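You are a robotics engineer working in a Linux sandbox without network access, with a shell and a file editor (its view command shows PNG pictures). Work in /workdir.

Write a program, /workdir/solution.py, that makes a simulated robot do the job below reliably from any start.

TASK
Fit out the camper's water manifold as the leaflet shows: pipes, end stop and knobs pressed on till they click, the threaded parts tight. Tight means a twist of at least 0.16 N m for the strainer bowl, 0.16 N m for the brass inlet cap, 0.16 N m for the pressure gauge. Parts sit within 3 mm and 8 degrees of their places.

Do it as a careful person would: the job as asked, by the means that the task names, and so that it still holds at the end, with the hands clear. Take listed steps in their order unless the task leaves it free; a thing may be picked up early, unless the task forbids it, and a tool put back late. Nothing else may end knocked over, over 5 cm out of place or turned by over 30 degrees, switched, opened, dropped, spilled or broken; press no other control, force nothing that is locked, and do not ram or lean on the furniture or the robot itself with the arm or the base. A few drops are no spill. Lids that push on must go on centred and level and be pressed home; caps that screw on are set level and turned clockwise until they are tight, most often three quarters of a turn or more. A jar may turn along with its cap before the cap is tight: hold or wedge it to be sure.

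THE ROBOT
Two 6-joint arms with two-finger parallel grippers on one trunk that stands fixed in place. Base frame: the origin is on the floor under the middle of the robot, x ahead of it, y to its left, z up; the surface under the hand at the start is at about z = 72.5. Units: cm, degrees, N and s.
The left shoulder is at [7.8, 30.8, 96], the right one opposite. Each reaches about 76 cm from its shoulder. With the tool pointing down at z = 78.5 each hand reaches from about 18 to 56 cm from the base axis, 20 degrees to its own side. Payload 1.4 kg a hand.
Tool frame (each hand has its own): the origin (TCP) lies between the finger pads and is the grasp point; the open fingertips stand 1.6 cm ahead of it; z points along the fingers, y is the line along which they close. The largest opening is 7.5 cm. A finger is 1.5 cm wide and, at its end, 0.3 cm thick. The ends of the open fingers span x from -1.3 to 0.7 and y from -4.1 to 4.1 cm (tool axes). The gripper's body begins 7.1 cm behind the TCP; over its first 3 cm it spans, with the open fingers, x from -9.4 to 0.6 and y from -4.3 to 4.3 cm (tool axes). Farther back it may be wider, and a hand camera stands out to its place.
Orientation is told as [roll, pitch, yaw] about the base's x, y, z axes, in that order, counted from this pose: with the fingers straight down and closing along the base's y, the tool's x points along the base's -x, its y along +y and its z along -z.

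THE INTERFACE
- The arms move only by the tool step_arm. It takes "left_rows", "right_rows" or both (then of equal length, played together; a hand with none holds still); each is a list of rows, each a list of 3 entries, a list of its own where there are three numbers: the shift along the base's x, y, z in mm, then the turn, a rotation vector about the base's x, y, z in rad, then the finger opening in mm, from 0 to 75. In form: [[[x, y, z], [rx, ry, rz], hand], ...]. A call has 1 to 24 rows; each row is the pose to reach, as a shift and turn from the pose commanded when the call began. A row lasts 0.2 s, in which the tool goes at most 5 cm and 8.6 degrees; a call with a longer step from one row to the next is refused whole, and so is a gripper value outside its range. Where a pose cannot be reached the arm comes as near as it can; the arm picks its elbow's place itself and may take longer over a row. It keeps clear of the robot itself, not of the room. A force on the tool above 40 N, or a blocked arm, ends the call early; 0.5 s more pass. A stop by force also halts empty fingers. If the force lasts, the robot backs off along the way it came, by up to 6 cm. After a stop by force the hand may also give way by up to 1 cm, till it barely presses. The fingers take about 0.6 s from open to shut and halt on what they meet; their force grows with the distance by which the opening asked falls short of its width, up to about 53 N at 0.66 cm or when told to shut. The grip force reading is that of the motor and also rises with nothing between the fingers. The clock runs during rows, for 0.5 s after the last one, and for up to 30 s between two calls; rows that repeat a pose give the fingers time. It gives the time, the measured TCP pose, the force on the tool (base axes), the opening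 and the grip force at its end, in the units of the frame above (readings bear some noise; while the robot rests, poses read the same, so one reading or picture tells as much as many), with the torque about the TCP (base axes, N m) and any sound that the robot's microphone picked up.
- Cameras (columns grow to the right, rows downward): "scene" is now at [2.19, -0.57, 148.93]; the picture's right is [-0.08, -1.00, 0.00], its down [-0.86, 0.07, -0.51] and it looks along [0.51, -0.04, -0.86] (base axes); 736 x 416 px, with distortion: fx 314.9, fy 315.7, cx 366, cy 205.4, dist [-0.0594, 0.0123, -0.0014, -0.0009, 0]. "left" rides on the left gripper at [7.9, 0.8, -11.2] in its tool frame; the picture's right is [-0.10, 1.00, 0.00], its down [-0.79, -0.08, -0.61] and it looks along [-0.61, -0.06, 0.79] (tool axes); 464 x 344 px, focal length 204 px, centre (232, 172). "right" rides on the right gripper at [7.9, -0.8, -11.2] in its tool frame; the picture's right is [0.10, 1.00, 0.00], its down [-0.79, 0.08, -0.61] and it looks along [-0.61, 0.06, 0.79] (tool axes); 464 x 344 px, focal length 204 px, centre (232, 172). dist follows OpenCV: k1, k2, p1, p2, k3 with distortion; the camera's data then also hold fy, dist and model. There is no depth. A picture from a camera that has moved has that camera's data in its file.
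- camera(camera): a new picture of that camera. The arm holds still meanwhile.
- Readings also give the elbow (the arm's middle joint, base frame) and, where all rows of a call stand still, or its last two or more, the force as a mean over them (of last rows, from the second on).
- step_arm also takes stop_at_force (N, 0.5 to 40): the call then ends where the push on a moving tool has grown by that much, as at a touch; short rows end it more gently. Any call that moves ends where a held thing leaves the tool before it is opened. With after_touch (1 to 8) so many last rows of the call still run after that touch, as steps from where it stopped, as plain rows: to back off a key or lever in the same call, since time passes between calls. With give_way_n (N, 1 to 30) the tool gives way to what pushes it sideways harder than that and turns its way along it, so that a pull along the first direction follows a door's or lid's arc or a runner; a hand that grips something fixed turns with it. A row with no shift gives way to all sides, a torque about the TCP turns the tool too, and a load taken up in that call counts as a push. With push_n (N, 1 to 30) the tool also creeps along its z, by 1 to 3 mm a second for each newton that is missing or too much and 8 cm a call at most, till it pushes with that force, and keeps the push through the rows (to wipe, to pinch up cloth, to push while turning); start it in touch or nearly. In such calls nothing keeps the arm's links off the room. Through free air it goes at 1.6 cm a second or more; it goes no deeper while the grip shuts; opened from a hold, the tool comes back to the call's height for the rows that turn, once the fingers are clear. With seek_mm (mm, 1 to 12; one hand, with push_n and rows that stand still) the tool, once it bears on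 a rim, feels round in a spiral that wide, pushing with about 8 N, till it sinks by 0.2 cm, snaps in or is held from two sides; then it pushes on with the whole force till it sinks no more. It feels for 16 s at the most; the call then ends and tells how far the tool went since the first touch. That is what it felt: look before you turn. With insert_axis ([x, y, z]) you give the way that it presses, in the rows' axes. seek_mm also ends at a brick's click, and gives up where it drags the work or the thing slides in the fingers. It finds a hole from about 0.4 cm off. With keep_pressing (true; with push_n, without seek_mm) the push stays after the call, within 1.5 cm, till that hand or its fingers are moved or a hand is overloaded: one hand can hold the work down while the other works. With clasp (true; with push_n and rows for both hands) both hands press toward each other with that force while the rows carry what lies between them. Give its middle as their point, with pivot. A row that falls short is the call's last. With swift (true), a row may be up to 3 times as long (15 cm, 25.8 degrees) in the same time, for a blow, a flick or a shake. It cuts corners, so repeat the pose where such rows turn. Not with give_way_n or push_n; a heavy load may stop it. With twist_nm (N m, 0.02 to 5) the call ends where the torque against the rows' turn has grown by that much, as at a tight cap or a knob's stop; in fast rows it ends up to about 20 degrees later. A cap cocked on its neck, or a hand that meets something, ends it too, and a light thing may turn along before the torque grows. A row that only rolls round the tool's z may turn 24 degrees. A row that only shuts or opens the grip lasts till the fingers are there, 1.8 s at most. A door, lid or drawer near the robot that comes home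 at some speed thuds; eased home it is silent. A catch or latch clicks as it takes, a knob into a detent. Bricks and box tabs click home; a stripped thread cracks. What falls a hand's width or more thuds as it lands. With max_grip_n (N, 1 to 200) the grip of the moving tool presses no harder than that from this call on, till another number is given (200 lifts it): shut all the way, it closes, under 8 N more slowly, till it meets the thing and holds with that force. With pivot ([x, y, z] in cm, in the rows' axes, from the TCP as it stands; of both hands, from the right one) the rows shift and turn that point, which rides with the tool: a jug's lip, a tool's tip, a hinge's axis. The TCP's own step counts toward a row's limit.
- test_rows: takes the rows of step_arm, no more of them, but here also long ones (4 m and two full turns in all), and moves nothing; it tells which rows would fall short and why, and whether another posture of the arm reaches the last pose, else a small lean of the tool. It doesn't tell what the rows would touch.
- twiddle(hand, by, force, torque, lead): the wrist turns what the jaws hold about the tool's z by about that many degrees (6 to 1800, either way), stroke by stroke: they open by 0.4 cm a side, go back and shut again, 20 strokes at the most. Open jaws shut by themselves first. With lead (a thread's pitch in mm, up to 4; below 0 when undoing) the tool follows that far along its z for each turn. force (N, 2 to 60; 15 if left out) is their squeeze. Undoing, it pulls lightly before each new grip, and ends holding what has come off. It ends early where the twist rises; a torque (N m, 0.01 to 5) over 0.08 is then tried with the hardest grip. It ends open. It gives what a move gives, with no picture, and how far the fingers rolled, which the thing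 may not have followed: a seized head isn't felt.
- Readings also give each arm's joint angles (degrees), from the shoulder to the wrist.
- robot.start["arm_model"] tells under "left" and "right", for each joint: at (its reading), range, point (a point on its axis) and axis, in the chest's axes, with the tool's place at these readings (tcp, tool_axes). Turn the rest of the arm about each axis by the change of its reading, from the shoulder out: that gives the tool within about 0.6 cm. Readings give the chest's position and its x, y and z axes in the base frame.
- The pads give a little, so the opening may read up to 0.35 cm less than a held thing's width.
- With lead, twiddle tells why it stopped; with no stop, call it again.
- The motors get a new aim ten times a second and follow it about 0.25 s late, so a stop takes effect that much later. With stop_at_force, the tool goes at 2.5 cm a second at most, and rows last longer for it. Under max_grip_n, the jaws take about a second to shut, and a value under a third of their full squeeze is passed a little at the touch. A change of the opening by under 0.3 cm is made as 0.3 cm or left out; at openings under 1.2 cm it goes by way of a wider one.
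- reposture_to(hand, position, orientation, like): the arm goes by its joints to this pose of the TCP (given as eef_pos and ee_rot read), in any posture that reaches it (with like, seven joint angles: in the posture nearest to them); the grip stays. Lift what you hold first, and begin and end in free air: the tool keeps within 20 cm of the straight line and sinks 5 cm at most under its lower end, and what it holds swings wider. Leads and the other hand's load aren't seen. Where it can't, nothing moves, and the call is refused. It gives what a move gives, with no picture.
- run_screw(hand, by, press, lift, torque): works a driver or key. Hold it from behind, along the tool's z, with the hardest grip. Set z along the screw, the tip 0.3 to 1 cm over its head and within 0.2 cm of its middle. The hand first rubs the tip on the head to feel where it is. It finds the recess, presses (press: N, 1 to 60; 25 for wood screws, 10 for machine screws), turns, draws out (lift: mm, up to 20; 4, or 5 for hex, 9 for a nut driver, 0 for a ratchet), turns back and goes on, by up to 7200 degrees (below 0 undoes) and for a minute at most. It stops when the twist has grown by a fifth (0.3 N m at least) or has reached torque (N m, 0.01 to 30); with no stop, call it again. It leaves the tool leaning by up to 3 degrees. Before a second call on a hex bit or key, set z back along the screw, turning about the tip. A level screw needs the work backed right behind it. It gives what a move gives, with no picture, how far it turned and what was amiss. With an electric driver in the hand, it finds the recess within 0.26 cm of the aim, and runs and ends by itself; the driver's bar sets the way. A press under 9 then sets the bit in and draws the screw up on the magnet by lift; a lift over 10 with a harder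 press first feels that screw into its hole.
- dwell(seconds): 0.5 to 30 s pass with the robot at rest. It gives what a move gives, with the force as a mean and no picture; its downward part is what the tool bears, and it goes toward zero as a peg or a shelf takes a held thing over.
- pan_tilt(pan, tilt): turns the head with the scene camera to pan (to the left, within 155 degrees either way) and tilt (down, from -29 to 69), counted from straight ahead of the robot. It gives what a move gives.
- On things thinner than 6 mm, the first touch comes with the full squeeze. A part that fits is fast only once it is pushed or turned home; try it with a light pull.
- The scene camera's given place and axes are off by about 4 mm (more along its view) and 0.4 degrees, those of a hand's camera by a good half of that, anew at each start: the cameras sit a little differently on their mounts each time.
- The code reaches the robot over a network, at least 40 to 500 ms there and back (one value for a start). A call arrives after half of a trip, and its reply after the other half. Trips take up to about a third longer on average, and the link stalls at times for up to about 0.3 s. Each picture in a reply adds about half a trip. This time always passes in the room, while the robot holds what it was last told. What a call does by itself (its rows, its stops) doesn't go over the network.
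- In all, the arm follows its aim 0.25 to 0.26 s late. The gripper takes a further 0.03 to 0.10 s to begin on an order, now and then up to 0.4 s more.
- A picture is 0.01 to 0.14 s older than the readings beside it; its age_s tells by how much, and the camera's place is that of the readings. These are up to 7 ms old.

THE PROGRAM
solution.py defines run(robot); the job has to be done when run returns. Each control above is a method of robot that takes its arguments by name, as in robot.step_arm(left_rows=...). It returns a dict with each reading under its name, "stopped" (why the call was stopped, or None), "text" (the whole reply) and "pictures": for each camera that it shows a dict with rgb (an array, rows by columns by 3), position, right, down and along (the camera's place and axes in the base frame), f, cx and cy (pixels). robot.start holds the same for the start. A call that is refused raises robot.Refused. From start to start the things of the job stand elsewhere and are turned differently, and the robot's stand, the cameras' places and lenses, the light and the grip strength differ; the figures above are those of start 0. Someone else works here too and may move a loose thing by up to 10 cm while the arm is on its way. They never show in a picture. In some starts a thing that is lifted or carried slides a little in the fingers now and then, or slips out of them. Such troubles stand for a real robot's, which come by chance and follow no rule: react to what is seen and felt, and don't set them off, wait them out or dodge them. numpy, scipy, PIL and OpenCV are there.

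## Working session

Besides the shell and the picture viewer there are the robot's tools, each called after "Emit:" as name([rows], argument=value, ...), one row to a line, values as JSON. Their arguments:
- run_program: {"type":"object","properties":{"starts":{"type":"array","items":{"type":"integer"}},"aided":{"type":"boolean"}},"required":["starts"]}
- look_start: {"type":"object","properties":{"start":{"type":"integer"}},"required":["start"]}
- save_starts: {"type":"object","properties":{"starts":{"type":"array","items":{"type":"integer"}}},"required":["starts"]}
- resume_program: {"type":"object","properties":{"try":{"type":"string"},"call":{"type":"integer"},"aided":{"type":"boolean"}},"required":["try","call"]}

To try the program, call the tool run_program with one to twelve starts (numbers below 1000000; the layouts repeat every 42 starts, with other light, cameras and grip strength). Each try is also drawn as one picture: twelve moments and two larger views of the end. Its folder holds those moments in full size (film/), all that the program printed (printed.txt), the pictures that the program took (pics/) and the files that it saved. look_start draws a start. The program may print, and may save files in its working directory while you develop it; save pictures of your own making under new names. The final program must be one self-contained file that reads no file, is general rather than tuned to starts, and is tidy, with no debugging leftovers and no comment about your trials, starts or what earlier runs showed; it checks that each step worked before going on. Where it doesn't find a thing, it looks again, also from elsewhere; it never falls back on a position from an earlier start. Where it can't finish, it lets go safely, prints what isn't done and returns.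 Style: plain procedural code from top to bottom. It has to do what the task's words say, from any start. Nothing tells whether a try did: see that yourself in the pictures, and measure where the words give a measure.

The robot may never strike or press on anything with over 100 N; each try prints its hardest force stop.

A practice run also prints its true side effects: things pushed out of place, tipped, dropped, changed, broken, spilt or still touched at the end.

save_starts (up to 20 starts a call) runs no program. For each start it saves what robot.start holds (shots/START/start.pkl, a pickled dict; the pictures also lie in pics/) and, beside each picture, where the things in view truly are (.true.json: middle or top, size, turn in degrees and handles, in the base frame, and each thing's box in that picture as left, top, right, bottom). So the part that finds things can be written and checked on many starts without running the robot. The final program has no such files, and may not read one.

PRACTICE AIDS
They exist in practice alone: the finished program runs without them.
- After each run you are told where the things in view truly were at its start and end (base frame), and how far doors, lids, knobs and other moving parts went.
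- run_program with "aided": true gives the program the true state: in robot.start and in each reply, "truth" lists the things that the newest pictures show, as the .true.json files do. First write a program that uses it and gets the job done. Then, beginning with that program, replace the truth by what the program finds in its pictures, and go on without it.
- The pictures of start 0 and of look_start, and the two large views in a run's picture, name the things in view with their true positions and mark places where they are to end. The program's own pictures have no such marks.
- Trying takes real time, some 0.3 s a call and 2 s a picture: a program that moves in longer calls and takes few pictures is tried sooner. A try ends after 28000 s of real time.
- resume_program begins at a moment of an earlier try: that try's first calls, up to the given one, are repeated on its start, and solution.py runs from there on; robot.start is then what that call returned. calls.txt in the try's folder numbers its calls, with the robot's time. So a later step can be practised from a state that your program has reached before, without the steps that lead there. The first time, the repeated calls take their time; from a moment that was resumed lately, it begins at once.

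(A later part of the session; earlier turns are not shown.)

```bash
cd /workdir; cat src/a_head.py src/f_plan.py
```

```text
"""Fits out the camper water manifold in the order of its leaflet.

The head camera finds the panel and the loose parts. The panel's outline in the hand pictures tells where
the hands truly are, and each part's outline tells where it lies or how it sits between the fingers.
A part that no single grip takes to its seat is set down on the table and gripped anew.
Lengths are in cm, angles in radians.
"""
from collections import namedtuple
from contextlib import suppress

import cv2
import numpy as np
from scipy import ndimage
from scipy.spatial import ConvexHull
from scipy.spatial.transform import Rotation

DEG = np.pi / 180
UP = np.array([0.0, 0.0, 1.0])
LEVEL = 1 - UP
TABLE = 72.5
SIDE = {"left": 1, "right": -1}
PITCH = 0.18  # of the threads, about
TWIST = 0.25  # N m at which a stroke on a thread ends
PROBE = 5 * DEG  # the turn that tries a thread; the wrist yields by one degree to 0.17 N m
REGRIP = 6  # what setting a part down costs in the choice of grips

BLUE, RED, WHITE, BRASS = (55, 95, 185), (195, 52, 46), (180, 176, 170), (155, 115, 35)
GREY, DARK, WOOD, GLASS = (105, 105, 106), (45, 45, 45), (135, 112, 86), (112, 126, 133)
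PAPER, MESH = (200, 193, 185), (75, 72, 70)
# Two colours in one: of the faces that look up, and of the others.
BLUE_PLASTIC, RED_PLASTIC, GREY_PLASTIC = (*BLUE, 43, 55, 92), (*RED, 125, 34, 24), (*GREY, 62, 58, 55)
STEEL, DIAL, POLISHED = (150, 148, 146, 90, 80, 68), (215, 213, 210, 130, 125, 120), (185, 142, 55, 115, 80, 22)
NO_DRUMS = np.zeros((0, 18))
BORE_SHADE = 0.4

# shape: a stack of drums (from, to, radius, bore, colour), counted from the foot, the end that goes on first
# tilts: the degrees from upright at which the part can rest; grip: how far from its foot it is held
# rim, sunk, home: the foot's height where it meets its seat, where it has surely entered, and at the end
Kind = namedtuple("Kind", "shape tilts grip rim sunk home joint")
PIPE = (0, 90), 5.0, 5.42, 4.6, 3.6, "click"
KNOB = (0, 68, 95, 180), 1.7, 5.7, 5.2, 4.8, "click"
KINDS = {
    "blue pipe": Kind([(0, 6.5, 0.76, 0.55, BLUE_PLASTIC)], *PIPE),
    "red pipe": Kind([(0, 6.5, 0.76, 0.55, RED_PLASTIC)], *PIPE),
    "end stop": Kind([(0, 2.5, 0.76, 0, GREY_PLASTIC), (2.5, 3.78, 1.12, 0, GREY_PLASTIC)], (82, 0, 180), 3.15, *PIPE[2:]),
    "blue knob": Kind([(0, 1.13, 1.03, 0.45, BLUE_PLASTIC), (1.13, 2.15, 1.42, 0, BLUE_PLASTIC)], *KNOB),
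    "red knob": Kind([(0, 1.13, 1.03, 0.45, RED_PLASTIC), (1.13, 2.15, 1.42, 0, RED_PLASTIC)], *KNOB),
    "screen": Kind([(0, 0.3, 1.28, 0.92, STEEL), (0.3, 3.25, 1.28, 0.92, MESH), (3.25, 3.55, 1.28, 0.92, STEEL)],
                   (0, 90), 2.5, 5.6, 4.8, 4.2, "loose"),
    "bowl": Kind([(0, 1.09, 2.43, 2.1, (30, 26, 22)), (1.09, 4.3, 2.3, 0, GLASS)],
                 (0, 92, 180), 3.0, 5.05, 4.89, 4.2, "thread"),
    "cap": Kind([(0, 1.15, 1.62, 1.33, POLISHED), (1.15, 1.47, 1.62, 0, POLISHED)],
                (0, 90, 180), 0.85, 5.3, 5.0, 4.2, "thread"),
    "gauge": Kind([(0, 1.5, 0.6, 0, BRASS), (1.5, 3.48, 2.06, 0, STEEL), (3.48, 3.49, 2.06, 0, DIAL)],
                  (0, 45, 92, 180), 2.5, 5.8, 5.62, 4.9, "thread"),
}
REVERSIBLE = "blue pipe", "red pipe", "screen"

# The leaflet's steps: each part with its seat's x and y from the middle of the panel.
STEPS = [
    [("end stop", 4.0, -13.5), ("blue pipe", 4.0, 5.5), ("blue pipe", 4.0, 0.8),
     ("red pipe", 4.0, -3.9), ("red pipe", 4.0, -8.6)],
    [("red knob", -3.8, -8.6), ("red knob", -3.8, -3.9), ("blue knob", -3.8, 0.8), ("blue knob", -3.8, 5.5)],
    [("screen", 3.6, 11.8)],
    [("bowl", 3.6, 11.8)],
    [("gauge", -3.8, -14.0), ("cap", -4.2, 11.8)],
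]
PLATE, BOARD, STAND = np.array([[7.65, 16.5, 1.3], [8.5, 5.5, 2.0], [16.5, 45, 86]])
HOLE = 1.4  # how deep the pipes stand in the parts board
LEAFLET = np.array([[x, y, z] for x, z in ((0, 0), (15, 26.5), (18, 0)) for y in (-21.2, 21.2)])

# The arm, and the hand in its tool axes; the finger is the one on the +y side, shut.
JOINT_AXES = np.eye(3)[[2, 1, 1, 1, 0, 2]]
LINKS = np.array([[2, 0, 0], [0, 0, 26.4], [24.5, 0, 6], [0, 0, -7.4], [0, 0, 0], [-4.4, 0, -16.63]])
JOINT_LOW = DEG * np.array([-140, -80, -76, -170, -85, -115])
JOINT_HIGH = DEG * np.array([140, 112, 80, -6, 85, 115])
STICTION = DEG * np.array([0.3, 0.6, -0.65, 0.65, 0.35, 0.3])
STIFFNESS = np.array([80, 80, 80, 10, 10, 10])
TOOL_DOWN = np.diag([-1.0, 1.0, -1.0])
FINGER = np.array([[0.7, 0, 1.6], [0.7, 0.25, 1.6], [-0.2, 0, 1.6], [0.7, 0.6, -0.7], [0.7, 0, -0.7],
                   [-2.45, 0, -0.7], [0.7, 2.75, -6], [0.7, 0, -6], [-4.5, 0, -2.8], [-7.5, 0, -6]])
TIP = np.array([0.25, 0, 1.55])
PADS = np.array([[0, 0, 0.8], [0.12, 0, 1.0], [0.25, 0, 1.2], [0.35, 0, 1.35]])

# The table top as a map with two cells to the cm.
MAP = np.stack(np.meshgrid(np.arange(18, 90, 0.5), np.arange(-75, 75, 0.5), TABLE, indexing="ij"), -1)[:, :, 0]


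class Setback(Exception):
    """A step did not work out."""


# ---------------------------------------------------------------- geometry

def norm(v):
    return np.linalg.norm(v, axis=-1)


def unit(v):
    return v / np.maximum(norm(v), 1e-9)[..., None]


def turn(vector):
    """The matrix of a rotation vector, or of each of many."""
    vector = np.array(vector, float)
    return Rotation.from_rotvec(vector.reshape(-1, 3)).as_matrix().reshape(vector.shape + (3,))


def turn_vector(matrix):
    return Rotation.from_matrix(matrix).as_rotvec()


def angle_between(a, b):
    return np.arccos(np.clip(unit(a) @ unit(b), -1, 1))


def swing(a, b):
    """The shortest turn that takes direction a to direction b."""
    return turn(unit(np.cross(a, b)) * angle_between(a, b))


def drum(start, end, radius, colour, bore=0, edges="tbs"):
    """A cylinder as one row; edges names those to track: top, bottom, sides, inner rims."""
    return [*start, *end, radius, bore, *np.resize(colour, 6), *[e in edges for e in "tbsi"]]


def post(x, y, low, high, radius, colour, bore=0, edges="tbs"):
    return drum([x, y, low], [x, y, high], radius, colour, bore, edges)


def block(corners, colour):
    """A convex body as its planes and its colour."""
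    return np.unique(ConvexHull(corners).equations.round(6), axis=0), colour


def box_corners(origin, axes, size):
    """The corners of a box that stands on its origin; size is half its length, half its width, its height."""
    return origin + (np.array([[x, y, z] for x in (-1, 1) for y in (-1, 1) for z in (0, 1)]) * size) @ axes.T


def drum_distances(points, drums):
    """The distance of each point from each drum, below zero inside."""
    axes, middles = unit(drums[:, 3:6] - drums[:, :3]), (drums[:, :3] + drums[:, 3:6]) / 2
    along = np.abs(points @ axes.T - (middles * axes).sum(1))
    squares = (points ** 2).sum(1)[:, None] - 2 * points @ middles.T + (middles ** 2).sum(1)
    across = np.sqrt(np.maximum(squares - along ** 2, 0)) - drums[:, 6]
    along -= norm(middles - drums[:, :3])
    return np.where((across > 0) & (along > 0), np.sqrt(across ** 2 + along ** 2), np.maximum(across, along))


# ---------------------------------------------------------------- the things on the table

def part_drums(kind, foot, axis):
    return np.array([drum(foot + low * axis, foot + high * axis, radius, colour, bore,
                          "" if high - low < 0.1 else "tbsi" if bore else "tbs")
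                     for low, high, radius, bore, colour in KINDS[kind].shape], float)


def length_of(kind):
    return KINDS[kind].shape[-1][1]


def radius_of(kind):
    return max(row[2] for row in KINDS[kind].shape)


def middle_of(part):
    return part["foot"] + part["axis"] * length_of(part["kind"]) / 2


def extent(kind, cosine):
    """How far a part reaches from its foot in a direction with this cosine to its axis."""
    sine = np.sqrt(np.maximum(1 - cosine ** 2, 0))
    return np.max([end * cosine + row[2] * sine for row in KINDS[kind].shape for end in row[:2]], axis=0)


def top_of(part):
    """The point on top of a resting part, over the place where it is gripped."""
    spot = part["foot"] + part["axis"] * KINDS[part["kind"]].grip
    return LEVEL * spot + UP * (part["foot"] + extent(part["kind"], part["axis"][2]))


def resting_foot(kind, spot, axis):
    """The foot of a part that rests, with its middle over the spot, on a level top through that spot."""
    return spot - LEVEL * axis * length_of(kind) / 2 + UP * extent(kind, -axis[2])


def resting_axes(tilts, step):
    return [turn(UP * yaw * DEG) @ [np.sin(tilt * DEG), 0, np.cos(tilt * DEG)]
            for tilt in tilts for yaw in range(0, 360 if tilt % 180 else 1, step)]


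def seat_place(job, seat, height):
    return job["origin"] + job["axes"] @ [seat[1], seat[2], height]


def panel_drums(origin, axes):
    rows = []
    for y, colour in zip((5.5, 0.8, -3.9, -8.6, -13.5), (BLUE, BLUE, RED, RED, GREY)):
        rows += [post(4, y, 5.02, 5.42, 1.29, colour, 0.8), post(4, y, 1.3, 5.02, 1.31, WHITE, 0.8, "s"),
                 drum([-3.8, y, 2.5], [4, y, 2.5], 0.91, WHITE, 0, "s")]
        if colour != GREY:
            rows += [post(-3.8, y, 4.48, 4.82, 1.24, colour), post(-3.8, y, 2.4, 4.48, 1.28, WHITE, 0, "s"),
                     post(-3.8, y, 4.82, 5.71, 0.38, BRASS), post(-3.8, y, 1.3, 2.4, 0.9, WHITE, 0, "")]
    rows += [post(-3.8, -14, 4.81, 5.83, 1.18, BRASS, 0.72), post(-3.8, -14, 1.3, 4.81, 1.17, WHITE, 0, ""),
             post(-4.2, 11.8, 4.4, 5.28, 1.22, BRASS), post(-4.2, 11.8, 1.3, 4.4, 1.45, BRASS, 0, ""),
             post(3.6, 11.8, 1.3, 4.2, 2.6, WHITE), post(3.6, 11.8, 4.2, 5.04, 1.96, WHITE, 1.7, "t"),
             post(3.6, 11.8, 4.2, 5.55, 0.9, WHITE, 0, ""),
             drum([-3.8, 7.5, 2.82], [-3.8, -0.8, 2.82], 1.31, WHITE, 0, "s"),
             drum([-3.8, -2.3, 2.82], [-3.8, -15.3, 2.82], 1.31, WHITE, 0, "s"),
             drum([-4.2, 11.8, 2.5], [3.6, 11.8, 2.5], 0.9, WHITE, 0, ""),
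             drum([-3.8, 7, 2.5], [3.6, 11.8, 2.5], 0.9, WHITE, 0, "")]
    drums = np.array(rows, float)
    drums[:, :6] = (drums[:, :6].reshape(-1, 3) @ axes.T + origin).reshape(-1, 6)
    return drums


def surroundings(job, without=None):
    """The drums and the blocks of all known things at rest."""
    drums = [part_drums(part["kind"], part["foot"], part["axis"])
             for part in job["parts"] if part is not without and part["state"] != "held"]
    blocks = [block(box_corners(job["origin"], job["axes"], PLATE), DARK)]
    if "board" in job:
        blocks.append(block(box_corners(*job["board"], BOARD), WOOD))
    if "leaflet" in job:
        blocks.append(block(job["leaflet"], PAPER))
    return np.vstack([panel_drums(job["origin"], job["axes"])] + drums), blocks


def with_panel_moved(job, motion):
    """A copy of the job in which the panel and the parts on it are shifted and turned."""
    origin, spin = job["origin"] + motion[:3], turn(motion[3:])
    parts = [dict(part, foot=origin + spin @ (part["foot"] - job["origin"]), axis=spin @ part["axis"])
             if part["state"] == "seated" else part for part in job["parts"]]
    return dict(job, origin=origin, axes=spin @ job["axes"], parts=parts)


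def move_panel(job, motion):
    moved = with_panel_moved(job, motion)
    job["origin"], job["axes"] = moved["origin"], moved["axes"]
    for part, other in zip(job["parts"], moved["parts"]):
        part.update(other)


# ---------------------------------------------------------------- choosing grips

def grips_of(kind):
    """Ways to hold a part, as rows of its foot and axis in the tool's axes, a cost and the width between the jaws.

    Those across the axis suit the seat. Those askew or from end to end only serve to move the part on the table.
    """
    rows, length, diameter = [], length_of(kind), 2 * radius_of(kind)
    for skew, step in ((0, 4), (-0.25, 12), (0.25, 12), (-0.5, 12), (0.5, 12)):
        for lean in DEG * np.arange(0, 360, step):
            axis = turn([0, lean, 0]) @ turn([skew, 0, 0]) @ -UP
            rows += [[*(pad - KINDS[kind].grip * axis), *axis, cost + 7 * abs(skew), diameter + abs(skew)]
                     for pad, cost in zip(PADS, np.array([0, 0.25, 0.9, 2.3]) * (1 + 2 * axis[0] ** 2))]
    for axis in unit(np.array([[x, y, z] for x in (-0.3, 0, 0.3) for y in (-1, 1) for z in (-0.3, 0, 0.3)])):
        width = extent(kind, axis[1]) + extent(kind, -axis[1])
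        rows += [[*(pad - length / 2 * axis), *axis, cost + 20 * (1 - abs(axis[1])), width]
                 for pad, cost in zip(PADS, (2, 2.3, 2.9)) if width < 5.8]
    return np.array(rows)


def opening_for(grips):
    return np.minimum(np.round(2 * grips[..., 7] + 3.2) / 2, 7.5)


def frame_on(axis, side):
    """Axes whose z is the given one, and whose y is as near to side as can be."""
    across = unit(np.cross(side + np.array([1e-5, 1e-4, 0]), axis))
    return np.stack([across, np.cross(axis, across), axis], -1)


def stances(job, arm, part, foot, axis, grips, step=4, slant=0.62):
    """The tool poses that hold a part at foot and axis, for each grip and each turn about that axis, with costs.

    The cost is infinite where the arm can't get there, the open hand meets something or the jaws slant too much.
    """
    spins = frame_on(axis, np.cross(UP, axis)) @ turn(np.outer(DEG * np.arange(0, 360, step), UP))
    axes = spins @ frame_on(grips[:, 3:6], np.eye(3)[1]).mT[:, None]
    tcps = foot - (axes @ grips[:, None, :3, None])[..., 0]
    costs, openings = np.full(tcps.shape[:2], np.inf), opening_for(grips)
    which = (np.abs(axes[..., 2, 1]) < slant) & (axes[..., 2, 2] < -0.3)
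    if which.any():
        q, lifted = [joints_for(arm, tcps[which] + height * UP, axes[which]) for height in (0, 3)]
        room = np.minimum(q - JOINT_LOW, JOINT_HIGH - q).min(1) / DEG
        spare = np.minimum(reach_to_spare(q), reach_to_spare(lifted))
        costs[which] = np.where((room > 6) & (spare > 0.45), np.maximum(2 - room / 10, 0) ** 2, np.inf)
        costs[which] += 0.7 * np.maximum(3 - spare, 0) ** 2 + q[:, 4:] ** 2 @ [0.6, 0.25] + 0.1 * norm(q - arm["aim"])
    costs += 12 * axes[..., 2, 1] ** 2 + 2.5 * (axes[..., 2, 0] + 0.1) ** 2
    for tcp, failed in job["failed"]:
        costs += 6 * np.exp(-(norm(tcps - tcp) / 4) ** 2 - 4 * ((axes - failed) ** 2).sum((-2, -1)))
    for opening in np.unique(openings):
        which = np.isfinite(costs) & (openings == opening)[:, None]
        if which.any():
            balls = hand_balls(arm["hand"], opening)
            gaps, heights = clearance(job, balls, tcps[which], axes[which], part)
            sight = np.c_[np.linspace(PADS[0], arm["lens"], 6)[1:5], np.zeros(4)]
            hidden = np.clip(1.2 - clearance(job, sight, tcps[which], axes[which], part)[0].min(1), 0, 1.5)
            shut = heights + (np.abs(axes[..., 2, 1]) * (opening - grips[:, 7:]) / 2)[which][:, None]
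            gap = np.minimum(gaps, np.where(balls[:, 3] < 1, 2 * shut, heights)).min(1)
            costs[which] += np.where(gap > 0.08, 5 * np.maximum(1.1 - gap, 0) ** 2, np.inf) + 2 * hidden ** 2
    return costs, tcps, axes


def seat_stances(job, arm, part, seat, grips):
    """The stances at a seat: an upright tool presses best, and a thread needs room for a first turn."""
    kind = KINDS[part["kind"]]
    costs, tcps, axes = stances(job, arm, part, seat_place(job, seat, kind.home), UP, grips)
    costs[np.abs(grips[:, 4]) > 0.2] = np.inf
    if kind.joint == "thread":
        costs = np.maximum(costs, np.roll(costs, 5, axis=1))
    return costs + (14 if kind.joint == "click" else 6) * (1 + axes[..., 2, 2]), tcps, axes


def best_stance(costs, tcps, axes):
    best = np.unravel_index(costs.argmin(), costs.shape)
    if np.isinf(costs[best]):
        raise Setback("the hand has no room or no reach with this grip")
    return costs[best], tcps[best], axes[best]


def resting_places(job, part):
    """Poses on free spots of the table in which a part can be set down: foot, axis and a cost."""
    places = MAP[::2, ::2].reshape(-1, 3)
    free = clearance(job, np.array([[0, 0, 1.0, 4.0]]), places, np.tile(np.eye(3), (len(places), 1, 1)), part)[0][:, 0]
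    free = np.minimum(free + 4, ndimage.distance_transform_edt(np.pad(job["table"], 1))[1:-1:2, 1:-1:2].ravel() / 2 - 2)
    worth = np.minimum(free, 7) - 0.04 * norm(places - [42, 0, TABLE]) - 9 * (places[:, 0] > job["origin"][0] + 3)
    kind, found = part["kind"], []
    tilts = [tilt for tilt in KINDS[kind].tilts if tilt < 180]
    for _ in range(8):
        best = np.where(free > radius_of(kind) + 2, worth, -99).argmax()
        if worth[best] > -5:
            worth[norm(places - places[best]) < 8] = -99
            for axis in resting_axes(tilts, 30):
                tippy = KINDS[kind].shape[0][2] < 0.8 if axis[2] > 0.9 else abs(axis[2]) < 0.1
                found.append((resting_foot(kind, places[best], axis), axis, 0.5 * max(7 - free[best], 0) + 3 * tippy))
    if not found:
        raise Setback(f"the table has no free spot for the {kind}")
    return found


def plan(job, parts, seat, aside=False):
    """Chooses a part, an arm and a grip, and where to set the part down if that grip won't take it to the seat.

    Arm and grip are None for a part that can't be gripped where it lies.
    """
    arms, grips = list(job["arms"].values()), grips_of(seat[0])
    at_seat = np.array([seat_stances(job, arm, parts[0], seat, grips)[0].min(1) for arm in arms])
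    poses = [(part, part["foot"], part["axis"]) for part in parts]
    poses += [(part, foot + axis * length_of(seat[0]), -axis) for part, foot, axis in poses
              if seat[0] in REVERSIBLE and axis[2] < 0.5]
    at_rest = grips[:, 6] + [[stances(job, arm, *pose, grips)[0].min(1) for arm in arms] for pose in poses]
    choice = np.minimum(at_rest + at_seat, at_rest + at_seat.min() + REGRIP + 2).min((1, 2)).argmin()
    part, part["foot"], part["axis"] = poses[choice]
    at_rest, onward, places = at_rest[choice], (at_seat + (np.inf if aside else 0))[None], [None]
    if at_rest.min() > 25:
        return part, None, None, None
    if (at_rest + onward).min() > at_rest.min() + at_seat.min() + REGRIP + 1:
        places += resting_places(job, part)
        there = np.array([[stances(job, arm, part, foot, axis, grips, 15, 0.17)[0].min(1) + cost / 2 for arm in arms]
                          for foot, axis, cost in places[1:]])
        by_table = there + np.inf
        for _ in range(4):
            in_hand = np.minimum(at_seat, by_table.min(0)) + grips[:, 6]
            by_table = there + REGRIP + (there + in_hand).min((1, 2), keepdims=True)
        onward = np.concatenate([onward, by_table])
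    total = at_rest + onward
    if np.isinf(total.min()):
        raise Setback(f"no grip takes the {seat[0]} from where it lies to its seat")
    place, hand, grip = np.unravel_index(total.argmin(), total.shape)
    trace('PLAN', seat, arms[hand]['hand'], 'phi', round(np.arctan2(-grips[grip, 3], -grips[grip, 5]) / DEG), 'y', grips[grip, 4], 'pad', grips[grip, 6], 'pick', at_rest[hand, grip], 'total', total.min(), 'from', part['foot'][:2], 'to', places[place] and places[place][:2])  # dev
    return part, arms[hand], grips[grip], places[place]


def plan_drag(job, part):
    """The shift that takes a part nearer and into the open, and the arm and tool axes whose fingertips can do it."""
    shifts, shares = 6 * turn(np.outer(DEG * np.arange(0, 360, 15), UP))[:, :, 0], np.array([0, 0.3, 0.6, 1])
    body, upright = load_balls(part["kind"], part["foot"], part["axis"]), np.tile(np.eye(3), (len(shifts), 1, 1))
    gaps = np.array([clearance(job, body, share * shifts, upright, part)[0].min(1) for share in shares[1:]])
    far = norm(middle_of(part) + shifts - [40, np.clip(part["foot"][1], -25, 25), TABLE])
    shift, choices = shifts[(np.minimum(gaps, 2).sum(0) + 9 * np.minimum(gaps, 0).sum(0) - far / 2).argmax()], []
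    for hand, arm in job["arms"].items():
        for tilt, roll in DEG * np.mgrid[0:71:10, -90:91:45].reshape(2, -1).T:
            axes = tool_axes(bearing(hand, part["foot"]), tilt) @ turn(UP * roll)
            tcps = top_of(part) + np.outer(shares, shift) - axes @ TIP
            gap = np.minimum(*clearance(job, hand_balls(hand, 0), tcps, np.tile(axes, (4, 1, 1)), part)).min()
            room = min(gap, reach_to_spare(joints_for(arm, tcps, axes)).min() - 0.3, 0.9)
            choices.append((room - 0.1 * tilt - 0.03 * abs(roll), shift, arm, axes))
    best = max(choices, key=lambda choice: choice[0])
    trace('DRAG', best[0], shift, best[2]['hand'], best[3][:, 2])  # dev
    if best[0] < 0:
        raise Setback(f"no hand gets at the {part['kind']}")
    return best[1:]


def plan_strokes(job, part, seat):
    """The arm and grip that can turn a seated part farthest in one stroke, and that stroke's tool axes."""
    grips = grips_of(part["kind"])
    grips, best = grips[(grips[:, 5] < -0.55) & (np.abs(grips[:, 4]) < 0.1)], (0, None, None, None)
    for arm in job["arms"].values():
        costs, _, axes = stances(job, arm, part, seat_place(job, seat, KINDS[part["kind"]].home), UP, grips)
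        costs, axes = np.roll(costs, 45, axis=1), np.roll(axes, 45, axis=1)
        for count in range(5, 41, 2):
            worst = ndimage.maximum_filter1d(np.minimum(costs, 1e6), count, axis=1) + grips[:, 6:7]
            worth = count * np.exp(-0.13 * worst - 1.5 * (1 + grips[:, 5:6]) - 0.2 * arm["parked"])
            grip, middle = np.unravel_index(worth.argmax(), worth.shape)
            if worth.max() > best[0]:
                stroke = axes[grip].take(middle + count // 2 - np.arange(count), axis=0, mode="wrap")
                best = worth.max(), arm, grips[grip], stroke
    if not best[0]:
        raise Setback(f"there is no room to turn the {part['kind']}")
    trace('STROKES', best[1]['hand'], 'phi', round(np.arctan2(-best[2][3], -best[2][5]) / DEG), 'pad', best[2][6], 'arc', 4 * len(best[3]) - 4, best[0])  # dev
    return best[1:]
```

```bash
cd /workdir; cat src/g_skill.py
```

```text
# ---------------------------------------------------------------- getting to know the table and the arms

def survey(job):
    """Finds the panel and the loose parts afresh, with the head turned other ways while something is missing."""
    for arm in job["arms"].values():
        park(job, arm)
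    job["parts"] = [part for part in job["parts"] if "seat" in part]
    for pan, tilt in ((0, 58), (20, 54), (-22, 54), (0, 46)):
        job["robot"].pan_tilt(pan=pan, tilt=tilt)
        view = new_view(take_picture(job, "scene"))
        balance(view, project(view, MAP[36:100:4, 70:230:4]))
        if find_panel(job, view):
            if "table" not in job:
                job["table"] = find_table(view)
            job["leaflet"], job["board"] = find_leaflet(job, view), find_board(job, view)
            find_parts(job, view)
            job["clutter"] = find_clutter(job, view)
            trace('SURVEY', missing_kinds(job), len(job['clutter']), job['board'][0])  # dev
            if not missing_kinds(job):
                break
    if "table" not in job:
        raise Setback("the manifold panel is nowhere to be seen")


def take_turn(job, arm):
    """Clears the table for one arm."""
    for other in job["arms"].values():
        if other is not arm:
            park(job, other)


def calibrate(job, arm):
    """Looks at the panel from several postures to learn how far the arm's readings are off."""
    take_turn(job, arm)
    hand, good = arm["hand"], 0
    distance, way = norm((job["origin"] - shoulder(hand)) * LEVEL), bearing(hand, job["origin"])
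    for aside, reach, height, tilt, yaw in ((0, 42, 20, 15, 0), (22, 37, 15, 8, -25), (-6, 54, 14, 32, 30),
                                            (0, 36, 22, 10, 15), (8, 48, 17, 25, -15)):
        spot = shoulder(hand) + turn(UP * (way + SIDE[hand] * aside * DEG))[:, 0] * min(reach, distance - 4)
        travel(job, arm, LEVEL * spot + UP * (TABLE + height), tool_axes(way + SIDE[hand] * yaw * DEG, tilt * DEG), 6)
        if arm["lens"] is arm["given lens"]:
            locate_lens(arm, take_picture(job, hand), job["reply"][hand + "_width"])
        good += look(job, arm)["anchored"]
        if good == 3:
            arm["known"] = True
            trace('CALIB', hand, arm['errors'][:9] / DEG, arm['errors'][9:12])  # dev
            return
    raise Setback(f"the {hand} hand's camera does not find the panel")


def search_by_hand(job, kind):
    """Looks over the table with the hands' cameras for a part that the head doesn't see."""
    for hand, arm in job["arms"].items():
        for yaw, reach, tilt in ((-35, 50, 22), (-10, 50, 22), (15, 50, 22), (0, 27, 0), (-45, 32, 0)):
            take_turn(job, arm)
            spot = shoulder(hand) + turn(UP * SIDE[hand] * yaw * DEG) @ [reach, 0, -4]
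            travel(job, arm, spot, tool_axes(SIDE[hand] * yaw * DEG, tilt * DEG), 4)
            find_parts(job, look(job, arm))
            if loose_parts(job, kind):
                return
    job["range"] += 12
    raise Setback(f"the {kind} is nowhere to be seen")


# ---------------------------------------------------------------- picking up and setting down

def loose_parts(job, kind=None):
    return [part for part in job["parts"] if part["state"] == "loose" and kind in (None, part["kind"])]


def way_out(axes):
    """A steep way up along which the open jaws pass what lies between them."""
    return unit(UP - 0.6 * axes[2, 1] * axes[:, 1])


def rise(job, arm, height):
    tcp, axes = true_pose(arm, arm["aim"])
    creep(job, arm, tcp + height * (UP if arm["held"] else way_out(axes)), axes)


def sight_neighbours(job, view, part):
    """Refines the places of the loose parts round a part, which the hand has to keep clear of."""
    for other in loose_parts(job):
        if other is not part and norm(other["foot"] - part["foot"]) < 12:
            fit = fit_part(job, view, other, other["foot"], other["axis"], 0.4 * np.eye(6, 2), (6, 3, 2))
            if fit.share > 0.7:
                other["foot"] = fit.foot


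def look_from_aside(job, arm, part, axes):
    """Looks at a part once more with the wrist rolled by a quarter turn, which swings the camera round it."""
    rolled = axes @ turn(UP * np.copysign(np.pi / 2, arm["aim"][5]))
    go_over(job, arm, middle_of(part) - 4.5 * axes[:, 2], rolled)
    with suppress(Setback):
        sight_part(job, look(job, arm), part)


def approach(job, arm, part, grip):
    """Hovers over a part and looks at it. Returns the tool's axes for the grip, or None if it no longer suits."""
    take_turn(job, arm)
    arm["opening"] = float(opening_for(grip))
    planned, tcp, axes = best_stance(*stances(job, arm, part, part["foot"], part["axis"], grip[None]))
    for _ in range(4):
        job["trying"] = [(tcp, axes)]
        go_over(job, arm, tcp + 4 * way_out(axes), axes)
        view = look(job, arm)
        doubtful = not sight_part(job, view, part) and len(part["votes"]) == 1
        sight_neighbours(job, view, part)
        if doubtful:
            look_from_aside(job, arm, part, axes)
        choices = stances(job, arm, part, part["foot"], part["axis"], grip[None])
        if choices[0].min() > planned + 1.5:
            break
        _, new_tcp, new_axes = best_stance(*choices)
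        if not doubtful and norm(new_tcp - tcp) < 1.2 and norm(turn_vector(new_axes @ axes.T)) < 15 * DEG:
            return new_axes
        tcp, axes = new_tcp, new_axes
    return None


def grasp(job, arm, kind, grip, force=200):
    """Shuts the fingers and checks that they met the part."""
    width = set_fingers(job, arm, 0, force)
    trace('grasp', width, grip[7]) if abs(width - grip[7]) > .4 else 0  # dev
    if abs(width + 0.15 - grip[7]) > 0.45 + abs(grip[4]):
        set_fingers(job, arm, max(width + 1, opening_for(grip)))
        raise Setback(f"the fingers did not get hold of the {kind}")


def note_load(arm, part, grip, foot, axis):
    """Notes that the arm holds a part, with the grip that was planned and the pose in the tool that it got."""
    part["gripped"] = part["in hand"] = foot, axis
    part["state"], part["grip"], arm["held"] = "held", grip, part


def pick_up(job, arm, part, grip, axes):
    """Goes down round a sighted part, fixes its place by a second line of sight, grips it and lifts it."""
    balls, offset, (foot, depth) = hand_balls(arm["hand"], arm["opening"]), -axes @ grip[:3], part["seen"]
    dip = UP * max(0.15 - clearance(job, balls, part["foot"] + offset[None], axes[None])[1].min(), 0)
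    freedom = np.c_[np.diag([0.13, 0.13, 0.1, 0.02, 0.02, 0.07]), depth]
    for height in (3, 0.7):
        creep(job, arm, foot + offset + dip + height * way_out(axes), axes)
    for _ in range(2):
        settle(job, arm, foot + offset + dip + 0.15 * UP, axes, 0.3)
        view = look(job, arm)
        fit = fit_part(job, view, part, foot, part["axis"], freedom, (7, 4, 2))
        shift = norm(fit.foot - foot) * (fit.share > 0.38)
        tr(job, 'low', part, *fit[:3], 'by', 10 * (fit.foot - foot), dip[2])  # dev
        foot, part["axis"] = fit[:2] if shift else (foot, part["axis"])
        if shift < 0.6:
            break
    if settle(job, arm, foot + offset + dip, axes, 0.15, 3) > 0.4:
        raise Setback(f"the hand does not get down to the {part['kind']}")
    if dip.any():
        follow(job, arm, shaken([joints_for(arm, foot + offset, axes)] * 6, 1.5))
    tcp, axes = pose_now(job, arm)
    grasp(job, arm, part["kind"], grip, 200 if grip[6] < 1.5 and not dip.any() else 12)
    foot, axis = axes.T @ (foot - tcp), axes.T @ part["axis"]
    foot[1], axis[1] = grip[1], grip[4]
    note_load(arm, part, grip, foot, unit(axis))
    rise(job, arm, 3)
    job["trying"] = []


def still_holds(job, arm):
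    return job["reply"][arm["hand"] + "_width"] > 0.8


def sight_load(job, arm):
    """Finds how the held part sits between the fingers, where it may have slid down or turned."""
    part, view = arm["held"], look(job, arm)
    if not still_holds(job, arm):
        raise Setback(f"the {part['kind']} has slipped out of the fingers")
    (tcp, axes), (foot, axis) = view["tool"], part["gripped"]
    skew = 0.12 * (abs(axis[1]) > 0.2)
    freedom = np.kron(np.eye(2), axes) @ np.diag([0.2, 0.07, 0.2, 0.01 + skew, 0.05 + skew, 0.01 + skew])
    best = unmoved = fit_part(job, view, part, tcp + axes @ foot, axes @ axis, freedom, (6, 3, 2))
    to_beat = best.share + 0.06
    for angle in (0, -0.3, 0.3, -0.6, 0.6):
        for slide in (0, -0.5, -1, -1.5, 0.5) if not angle or best.share < 0.6 else ():
            turned = axes @ turn([0, angle, 0])
            guess = tcp + axes @ PADS[0] + turned @ (foot - PADS[0])
            fit = fit_part(job, view, part, guess + slide * UP, turned @ axis,
                           np.c_[freedom * (2 if angle else 1), 0.6 * np.eye(6)[2]], (6, 4, 3, 2))
            merit = fit.share - 0.14 * bool(angle)
            if merit > to_beat and explains_more(view, part["kind"], fit, unmoved):
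                best, to_beat = fit, merit
    tr(job, 'load', part, *best[:3], 'slid', 10 * (axes.T @ (best[0] - tcp) - foot), 'MULTI' if best is not unmoved else '')  # dev
    if best.share > 0.3:
        part["in hand"] = axes.T @ (best.foot - tcp), axes.T @ best.axis
    if best.share > 0.5 and best is not unmoved:
        part["gripped"] = part["in hand"]


def grip_now(arm):
    return np.r_[(*arm["held"]["in hand"], arm["held"]["grip"][6:])]


def holding_at(arm, foot, axes, axis=UP):
    """The tool pose, with axes near those given, that has the held part at foot and axis."""
    own_foot, own_axis = arm["held"]["in hand"]
    axes = swing(axes @ own_axis, axis) @ axes
    return foot - axes @ own_foot, axes


def load_pose(job, arm):
    tcp, axes = pose_now(job, arm)
    return tcp + axes @ arm["held"]["in hand"][0], axes @ arm["held"]["in hand"][1]


def let_go(job, arm):
    """Opens the fingers, notes where the part stays, and lifts the hand off it."""
    part = arm["held"]
    part["foot"], part["axis"] = load_pose(job, arm)
    part["state"], part["votes"], arm["held"] = "loose", [], None
    if "seat" in part:
        part.update(state="seated", foot=seat_place(job, part["seat"], KINDS[part["kind"]].home), axis=UP)
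    set_fingers(job, arm, job["reply"][arm["hand"] + "_width"] + 1.7)
    rise(job, arm, 3.5)


def set_down(job, arm, foot, axis):
    part = arm["held"]
    axes = best_stance(*stances(job, arm, part, foot, axis, part["grip"][None], 15, 0.17))[2]
    go_over(job, arm, *holding_at(arm, foot + UP, axes, axis))
    sight_load(job, arm)
    tcp, axes = holding_at(arm, foot, axes, axis)
    heights = clearance(job, hand_balls(arm["hand"], 4), tcp[None], axes[None])[1]
    settle(job, arm, tcp - UP * min(heights.min(), 0.12), axes, tries=1)
    let_go(job, arm)


def put_aside(job, arm):
    """Sets the held part down on a free spot: so that it rests there, or else as low as the hand can bring it."""
    part, hand = arm["held"], arm["hand"]
    part["grip"] = grip_now(arm)
    places = resting_places(job, part)
    costs = [stances(job, arm, part, foot, axis, part["grip"][None], 15, 0.17)[0].min() + cost
             for foot, axis, cost in places]
    if np.isfinite(min(costs)):
        set_down(job, arm, *places[np.argmin(costs)][:2])
    else:
        spot = min(places, key=lambda place: abs(norm(place[0] - shoulder(hand)) - 45))[0]
        go_over(job, arm, spot, tool_axes(bearing(hand, spot), 0), 0.8)
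        let_go(job, arm)


def drag(job, part):
    """Draws a part to where it can be gripped, with the shut fingertips bearing on top of it."""
    shift, arm, axes = plan_drag(job, part)
    take_turn(job, arm)
    arm["opening"] = 6.0
    go_over(job, arm, top_of(part) + 3 * UP - axes @ TIP, axes)
    sight_part(job, look(job, arm), part)
    set_fingers(job, arm, 0, 12)
    tcp = top_of(part) - 0.4 * radius_of(part["kind"]) * unit(shift) - axes @ TIP
    settle(job, arm, tcp + 0.6 * UP, axes, 0.25)
    path = joints_for(arm, tcp + np.outer(np.clip(np.linspace(-0.6, 1, 40), 0, 1), shift), axes)
    follow(job, arm, shaken([leaning(arm["hand"], q, TIP, min(0.25 * k, 2.5)) for k, q in enumerate(path)], 1.4))
    creep(job, arm, tcp + shift + 3 * UP, axes)
    part.update(foot=part["foot"] + shift, votes=[])


def fetch(job, seat, aside=None):
    """Gets a part for the seat into a hand with a grip that suits the seat, or only moves the given part aside."""
    for _ in range(8):
        if not loose_parts(job, seat[0]):
            search_by_hand(job, seat[0])
        part, arm, grip, place = plan(job, [aside] if aside else loose_parts(job, seat[0]), seat, bool(aside))
        if arm is None:
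            drag(job, part)
        elif (axes := approach(job, arm, part, grip)) is not None:
            pick_up(job, arm, part, grip, axes)
            if place:
                set_down(job, arm, *place[:2])
            if aside or not place:
                return arm
    raise Setback(f"the {seat[0]} would not come to lie so that it can be fitted")


# ---------------------------------------------------------------- fitting the parts

def pressing(arm, foot, axes, force):
    """The joint angles to ask for so that the held part, upright at foot, bears down with this force."""
    return leaning(arm["hand"], joints_for(arm, *holding_at(arm, foot, axes)), arm["held"]["in hand"][0], force)


def hover(job, arm, seat):
    """Brings the held part to just over its seat, and returns the tool's axes there."""
    part = arm["held"]
    rim = KINDS[part["kind"]].rim
    axes = best_stance(*seat_stances(job, arm, part, seat, part["grip"][None]))[2]
    go_over(job, arm, *holding_at(arm, seat_place(job, seat, rim + 1.5), axes), 2.5)
    sight_load(job, arm)
    grip, planned = grip_now(arm), part["grip"]
    if norm(grip[:3] - planned[:3]) > 0.5 or angle_between(grip[3:6], planned[3:6]) > 6 * DEG:
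        axes = best_stance(*seat_stances(job, arm, part, seat, grip[None]))[2]
    top = KINDS["screen"].home + length_of("screen") if part["kind"] == "bowl" else rim
    settle(job, arm, *holding_at(arm, seat_place(job, seat, top + 0.7), axes))
    sight_load(job, arm)
    if top > rim:
        settle(job, arm, *holding_at(arm, seat_place(job, seat, top + 0.5), axes))
        comes_off(job, arm, seat, axes)
        sight_load(job, arm)
    return axes


def comes_off(job, arm, seat, axes):
    """Moves the held part gently to a little over the seat's rim. Returns whether it has come free of the seat."""
    rim = KINDS[arm["held"]["kind"]].rim
    way = way_to(arm, *holding_at(arm, seat_place(job, seat, rim + 0.9), axes), 0.2)
    follow(job, arm, shaken(np.vstack([way, [way[-1]] * 6]), 1.7))
    trace('pull', load_pose(job, arm)[0] - seat_place(job, seat, rim))  # dev
    return load_pose(job, arm)[0][2] > TABLE + rim + 0.3


def enter(job, arm, seat, axes):
    """Lowers the held part onto the seat and feels round in a spiral till it sinks. Returns whether it did."""
    kind = KINDS[arm["held"]["kind"]]
    rim = wanted = seat_place(job, seat, kind.rim)
    heights = np.r_[[0.6] * 4, np.linspace(0.6, -0.15, 12), [-0.15] * 3]
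    follow(job, arm, shaken([pressing(arm, rim + UP * height, axes, 0) for height in heights], 2))
    job["drift"], correction = 0.25, np.zeros(3)
    for count in range(14):
        foot = load_pose(job, arm)[0]
        if foot[2] < TABLE + kind.sunk:
            trace('entered', count, 10 * (foot - rim))  # dev
            return True
        correction += 0.7 * (wanted - foot) * LEVEL * bool(count)
        wanted = rim + turn(UP * 1.3 * count)[:, 0] * 0.08 * max(count - 1, 0) ** 0.7
        aim = LEVEL * (wanted + correction) + UP * (min(foot[2], rim[2]) - 0.15)
        follow(job, arm, shaken([pressing(arm, aim, axes, 1)] * 8, 2))
    trace('NOT entered', 10 * (foot - rim))  # dev
    return False


def press(job, arm, seat, axes):
    """Presses the held part straight down: lightly, or harder and harder till it clicks. Returns whether it did."""
    kind = KINDS[arm["held"]["kind"]]
    most = 37.5 if kind.joint == "click" else 2.5
    if job["reply"][arm["hand"] + "_grasp_force"] < 0.8 * most:
        set_fingers(job, arm, 0)
    home, clicks = seat_place(job, seat, kind.home + 0.05), job["clicks"]
    for force in np.arange(2.5, most + 0.1, 2.5):
        ramp = np.linspace(pressing(arm, home, axes, force - 2.5), pressing(arm, home, axes, force), 6)
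        if play(job, arm, shaken(ramp, 1.3))["stopped"] or job["clicks"] > clicks:
            break
    trace('pressed', force, job['clicks'] - clicks, 10 * (load_pose(job, arm)[0] - home), job['reply'][arm['hand'] + '_contact_force'])  # dev
    play(job, arm, np.linspace(arm["aim"], pressing(arm, home, axes, 0), 9)[1:])
    return job["clicks"] > clicks


def catch_thread(job, arm, seat, axes):
    """Gives the held part a first turn under a light push, and tries with a light pull whether it has caught."""
    foot = seat_place(job, seat, KINDS[arm["held"]["kind"]].sunk - 0.1)
    turns = turn(np.outer(DEG * np.r_[0, 0, 0, 0:-21:-2.5], UP)) @ axes
    follow(job, arm, shaken([pressing(arm, foot, turned, 2.5) for turned in turns], 1.5))
    return not comes_off(job, arm, seat, turns[-1])


def standing_height(job, arm, part):
    """Looks how far above its place a part stands on its seat. That is infinite if the part isn't there."""
    view, kind = look(job, arm), KINDS[part["kind"]]
    freedom = np.diag([0.2, 0.2, 0.3, 0.05, 0.05, 0.05])
    best = at_home = fit_part(job, view, part, part["foot"], UP, freedom, (6, 3, 2))
    for height in np.arange(0.5, kind.rim - kind.home, 0.5):
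        fit = fit_part(job, view, part, part["foot"] + height * UP, UP, freedom, (6, 3, 2))
        if fit.share > best.share + 0.06 and explains_more(view, part["kind"], fit, at_home):
            best = fit
    tr(job, 'SITS', part, *best[:3], 10 * (best.foot - part['foot']))  # dev
    offset = best.foot - part["foot"]
    return offset[2] if best.share > 0.25 and norm(LEVEL * offset) < 0.6 else np.inf


def set_on(job, arm, seat):
    """Puts the held part on its seat and lets go: pressed till it clicks, set down, or caught in its thread.

    A picture says least about the part's distance from the camera, so further tries vary that.
    """
    part, axes = arm["held"], hover(job, arm, seat)
    kind = KINDS[part["kind"]]
    for farther in (0, 0.35, -0.35):
        foot, axis = part["in hand"]
        part["in hand"] = foot + farther * axes.T @ unit(LEVEL * (axes @ (foot - arm["lens"]))), axis
        if enter(job, arm, seat, axes) or kind.joint == "thread":
            part["seat"] = seat
            if kind.joint == "thread":
                stays = catch_thread(job, arm, seat, axes)
            else:
                part["done"] = press(job, arm, seat, axes)
                stays = part["done"] or kind.joint == "loose" or load_pose(job, arm)[0][2] < TABLE + kind.home + 0.2
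            if stays:
                let_go(job, arm)
                part["done"] |= standing_height(job, arm, part) < 0.5 and kind.joint == "loose"
                return
            del part["seat"]
        comes_off(job, arm, seat, axes)
        sight_load(job, arm)
    raise Setback(f"the {part['kind']} would not go onto its seat")


def press_again(job, part):
    """Takes a fresh grip on a part that stands on its seat and presses it home, or else takes it off."""
    seat, grips, arms = part["seat"], grips_of(part["kind"]), list(job["arms"].values())
    costs = grips[:, 6] + [seat_stances(job, arm, part, seat, grips)[0].min(1) + arm["parked"] for arm in arms]
    hand, choice = np.unravel_index(costs.argmin(), costs.shape)
    arm, grip = arms[hand], grips[choice]
    _, tcp, axes = best_stance(*seat_stances(job, arm, part, seat, grip[None]))
    take_turn(job, arm)
    arm["opening"] = float(opening_for(grip))
    go_over(job, arm, tcp + 3.5 * UP, axes)
    height = standing_height(job, arm, part)
    if np.isfinite(height):
        tcp = part["foot"] + (height + 0.2) * UP - axes @ grip[:3]
        creep(job, arm, tcp, axes)
        settle(job, arm, tcp, axes)
        grasp(job, arm, part["kind"], grip)
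        note_load(arm, part, grip, grip[:3], grip[3:6])
        part["done"] = press(job, arm, seat, axes) or not comes_off(job, arm, seat, axes)
    if not part["done"]:
        del part["seat"]
        raise Setback(f"the {part['kind']} does not stay on its seat")
    let_go(job, arm)


def turned_since(job, arm, axes):
    return -turn_vector(pose_now(job, arm)[1] @ axes.T)[2]


def resists(job, arm, middle):
    """Asks for a small clockwise turn. Only a firm twist keeps the soft wrist two degrees short of it."""
    tcp, axes = pose_now(job, arm)
    turns = turn(np.outer(-PROBE * np.array([0.25, 0.5, 0.75, 1, 1, 1]), UP))
    follow(job, arm, joints_for(arm, middle + turns @ (tcp - middle), turns @ axes))
    trace('probe', turned_since(job, arm, axes) / DEG, job['reply'][arm['hand'] + '_moment'][2])  # dev
    return turned_since(job, arm, axes) < PROBE - 2 * DEG


def screw_tight(job, part):
    """Turns a part that has caught its thread clockwise, stroke by stroke, till it resists in two grips running."""
    seat, kind = part["seat"], KINDS[part["kind"]]
    arm, grip, stroke = plan_strokes(job, part, seat)
    take_turn(job, arm)
    arm["opening"], resisted = float(opening_for(grip)), 0

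    def tcp_for(axes):
        height = max(kind.home + 0.6 - PITCH * part["turned"] / (2 * np.pi), kind.home)
        return seat_place(job, seat, height) - axes @ grip[:3]

    go_over(job, arm, tcp_for(stroke[0]) + 2.5 * UP, stroke[0])
    look(job, arm)
    creep(job, arm, tcp_for(stroke[0]), stroke[0])
    for _ in range(90):
        settle(job, arm, tcp_for(stroke[0]), stroke[0], 0.2)
        miss = norm(look(job, arm)["tool"][0] - tcp_for(stroke[0]))
        if miss > 0.25 and settle(job, arm, tcp_for(stroke[0]), stroke[0], 0.2) > 0.6:
            raise Setback(f"the hand does not get down to the {part['kind']}")
        grasp(job, arm, part["kind"], grip, 105 / radius_of(part["kind"]))
        before = pose_now(job, arm)[1]
        resisted = resisted + 1 if resists(job, arm, part["foot"]) else 0
        if not resisted:
            play(job, arm, joints_for(arm, tcp_for(stroke[2:]), stroke[2:]), twist_nm=TWIST)
        turned = turned_since(job, arm, before)
        part["turned"], job["drift"] = part["turned"] + turned, 0.2
        trace('stroke', round(turned / DEG), round(part['turned'] / DEG), bool(job['reply']['stopped']), job['reply'][arm['hand'] + '_moment'][2], [(t['yaw'], t['foot_top_z'][0], t['centre'][:2]) for t in [truth_near(middle_of(part) + UP * .3)] if t])  # dev
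        set_fingers(job, arm, opening_for(grip))
        run_down = part["turned"] > 900 * DEG
        if resisted >= (2 if run_down else 4):
            rise(job, arm, 3.5)
            part["done"] = standing_height(job, arm, part) < 0.45 or run_down
            return
        if part["turned"] > 2200 * DEG:
            break
        back = stroke[:max(int(turned / (4 * DEG)), 1)][::-2]
        follow(job, arm, shaken(joints_for(arm, tcp_for(back), back), 1.2))
    raise Setback(f"the {part['kind']} does not come tight")
```

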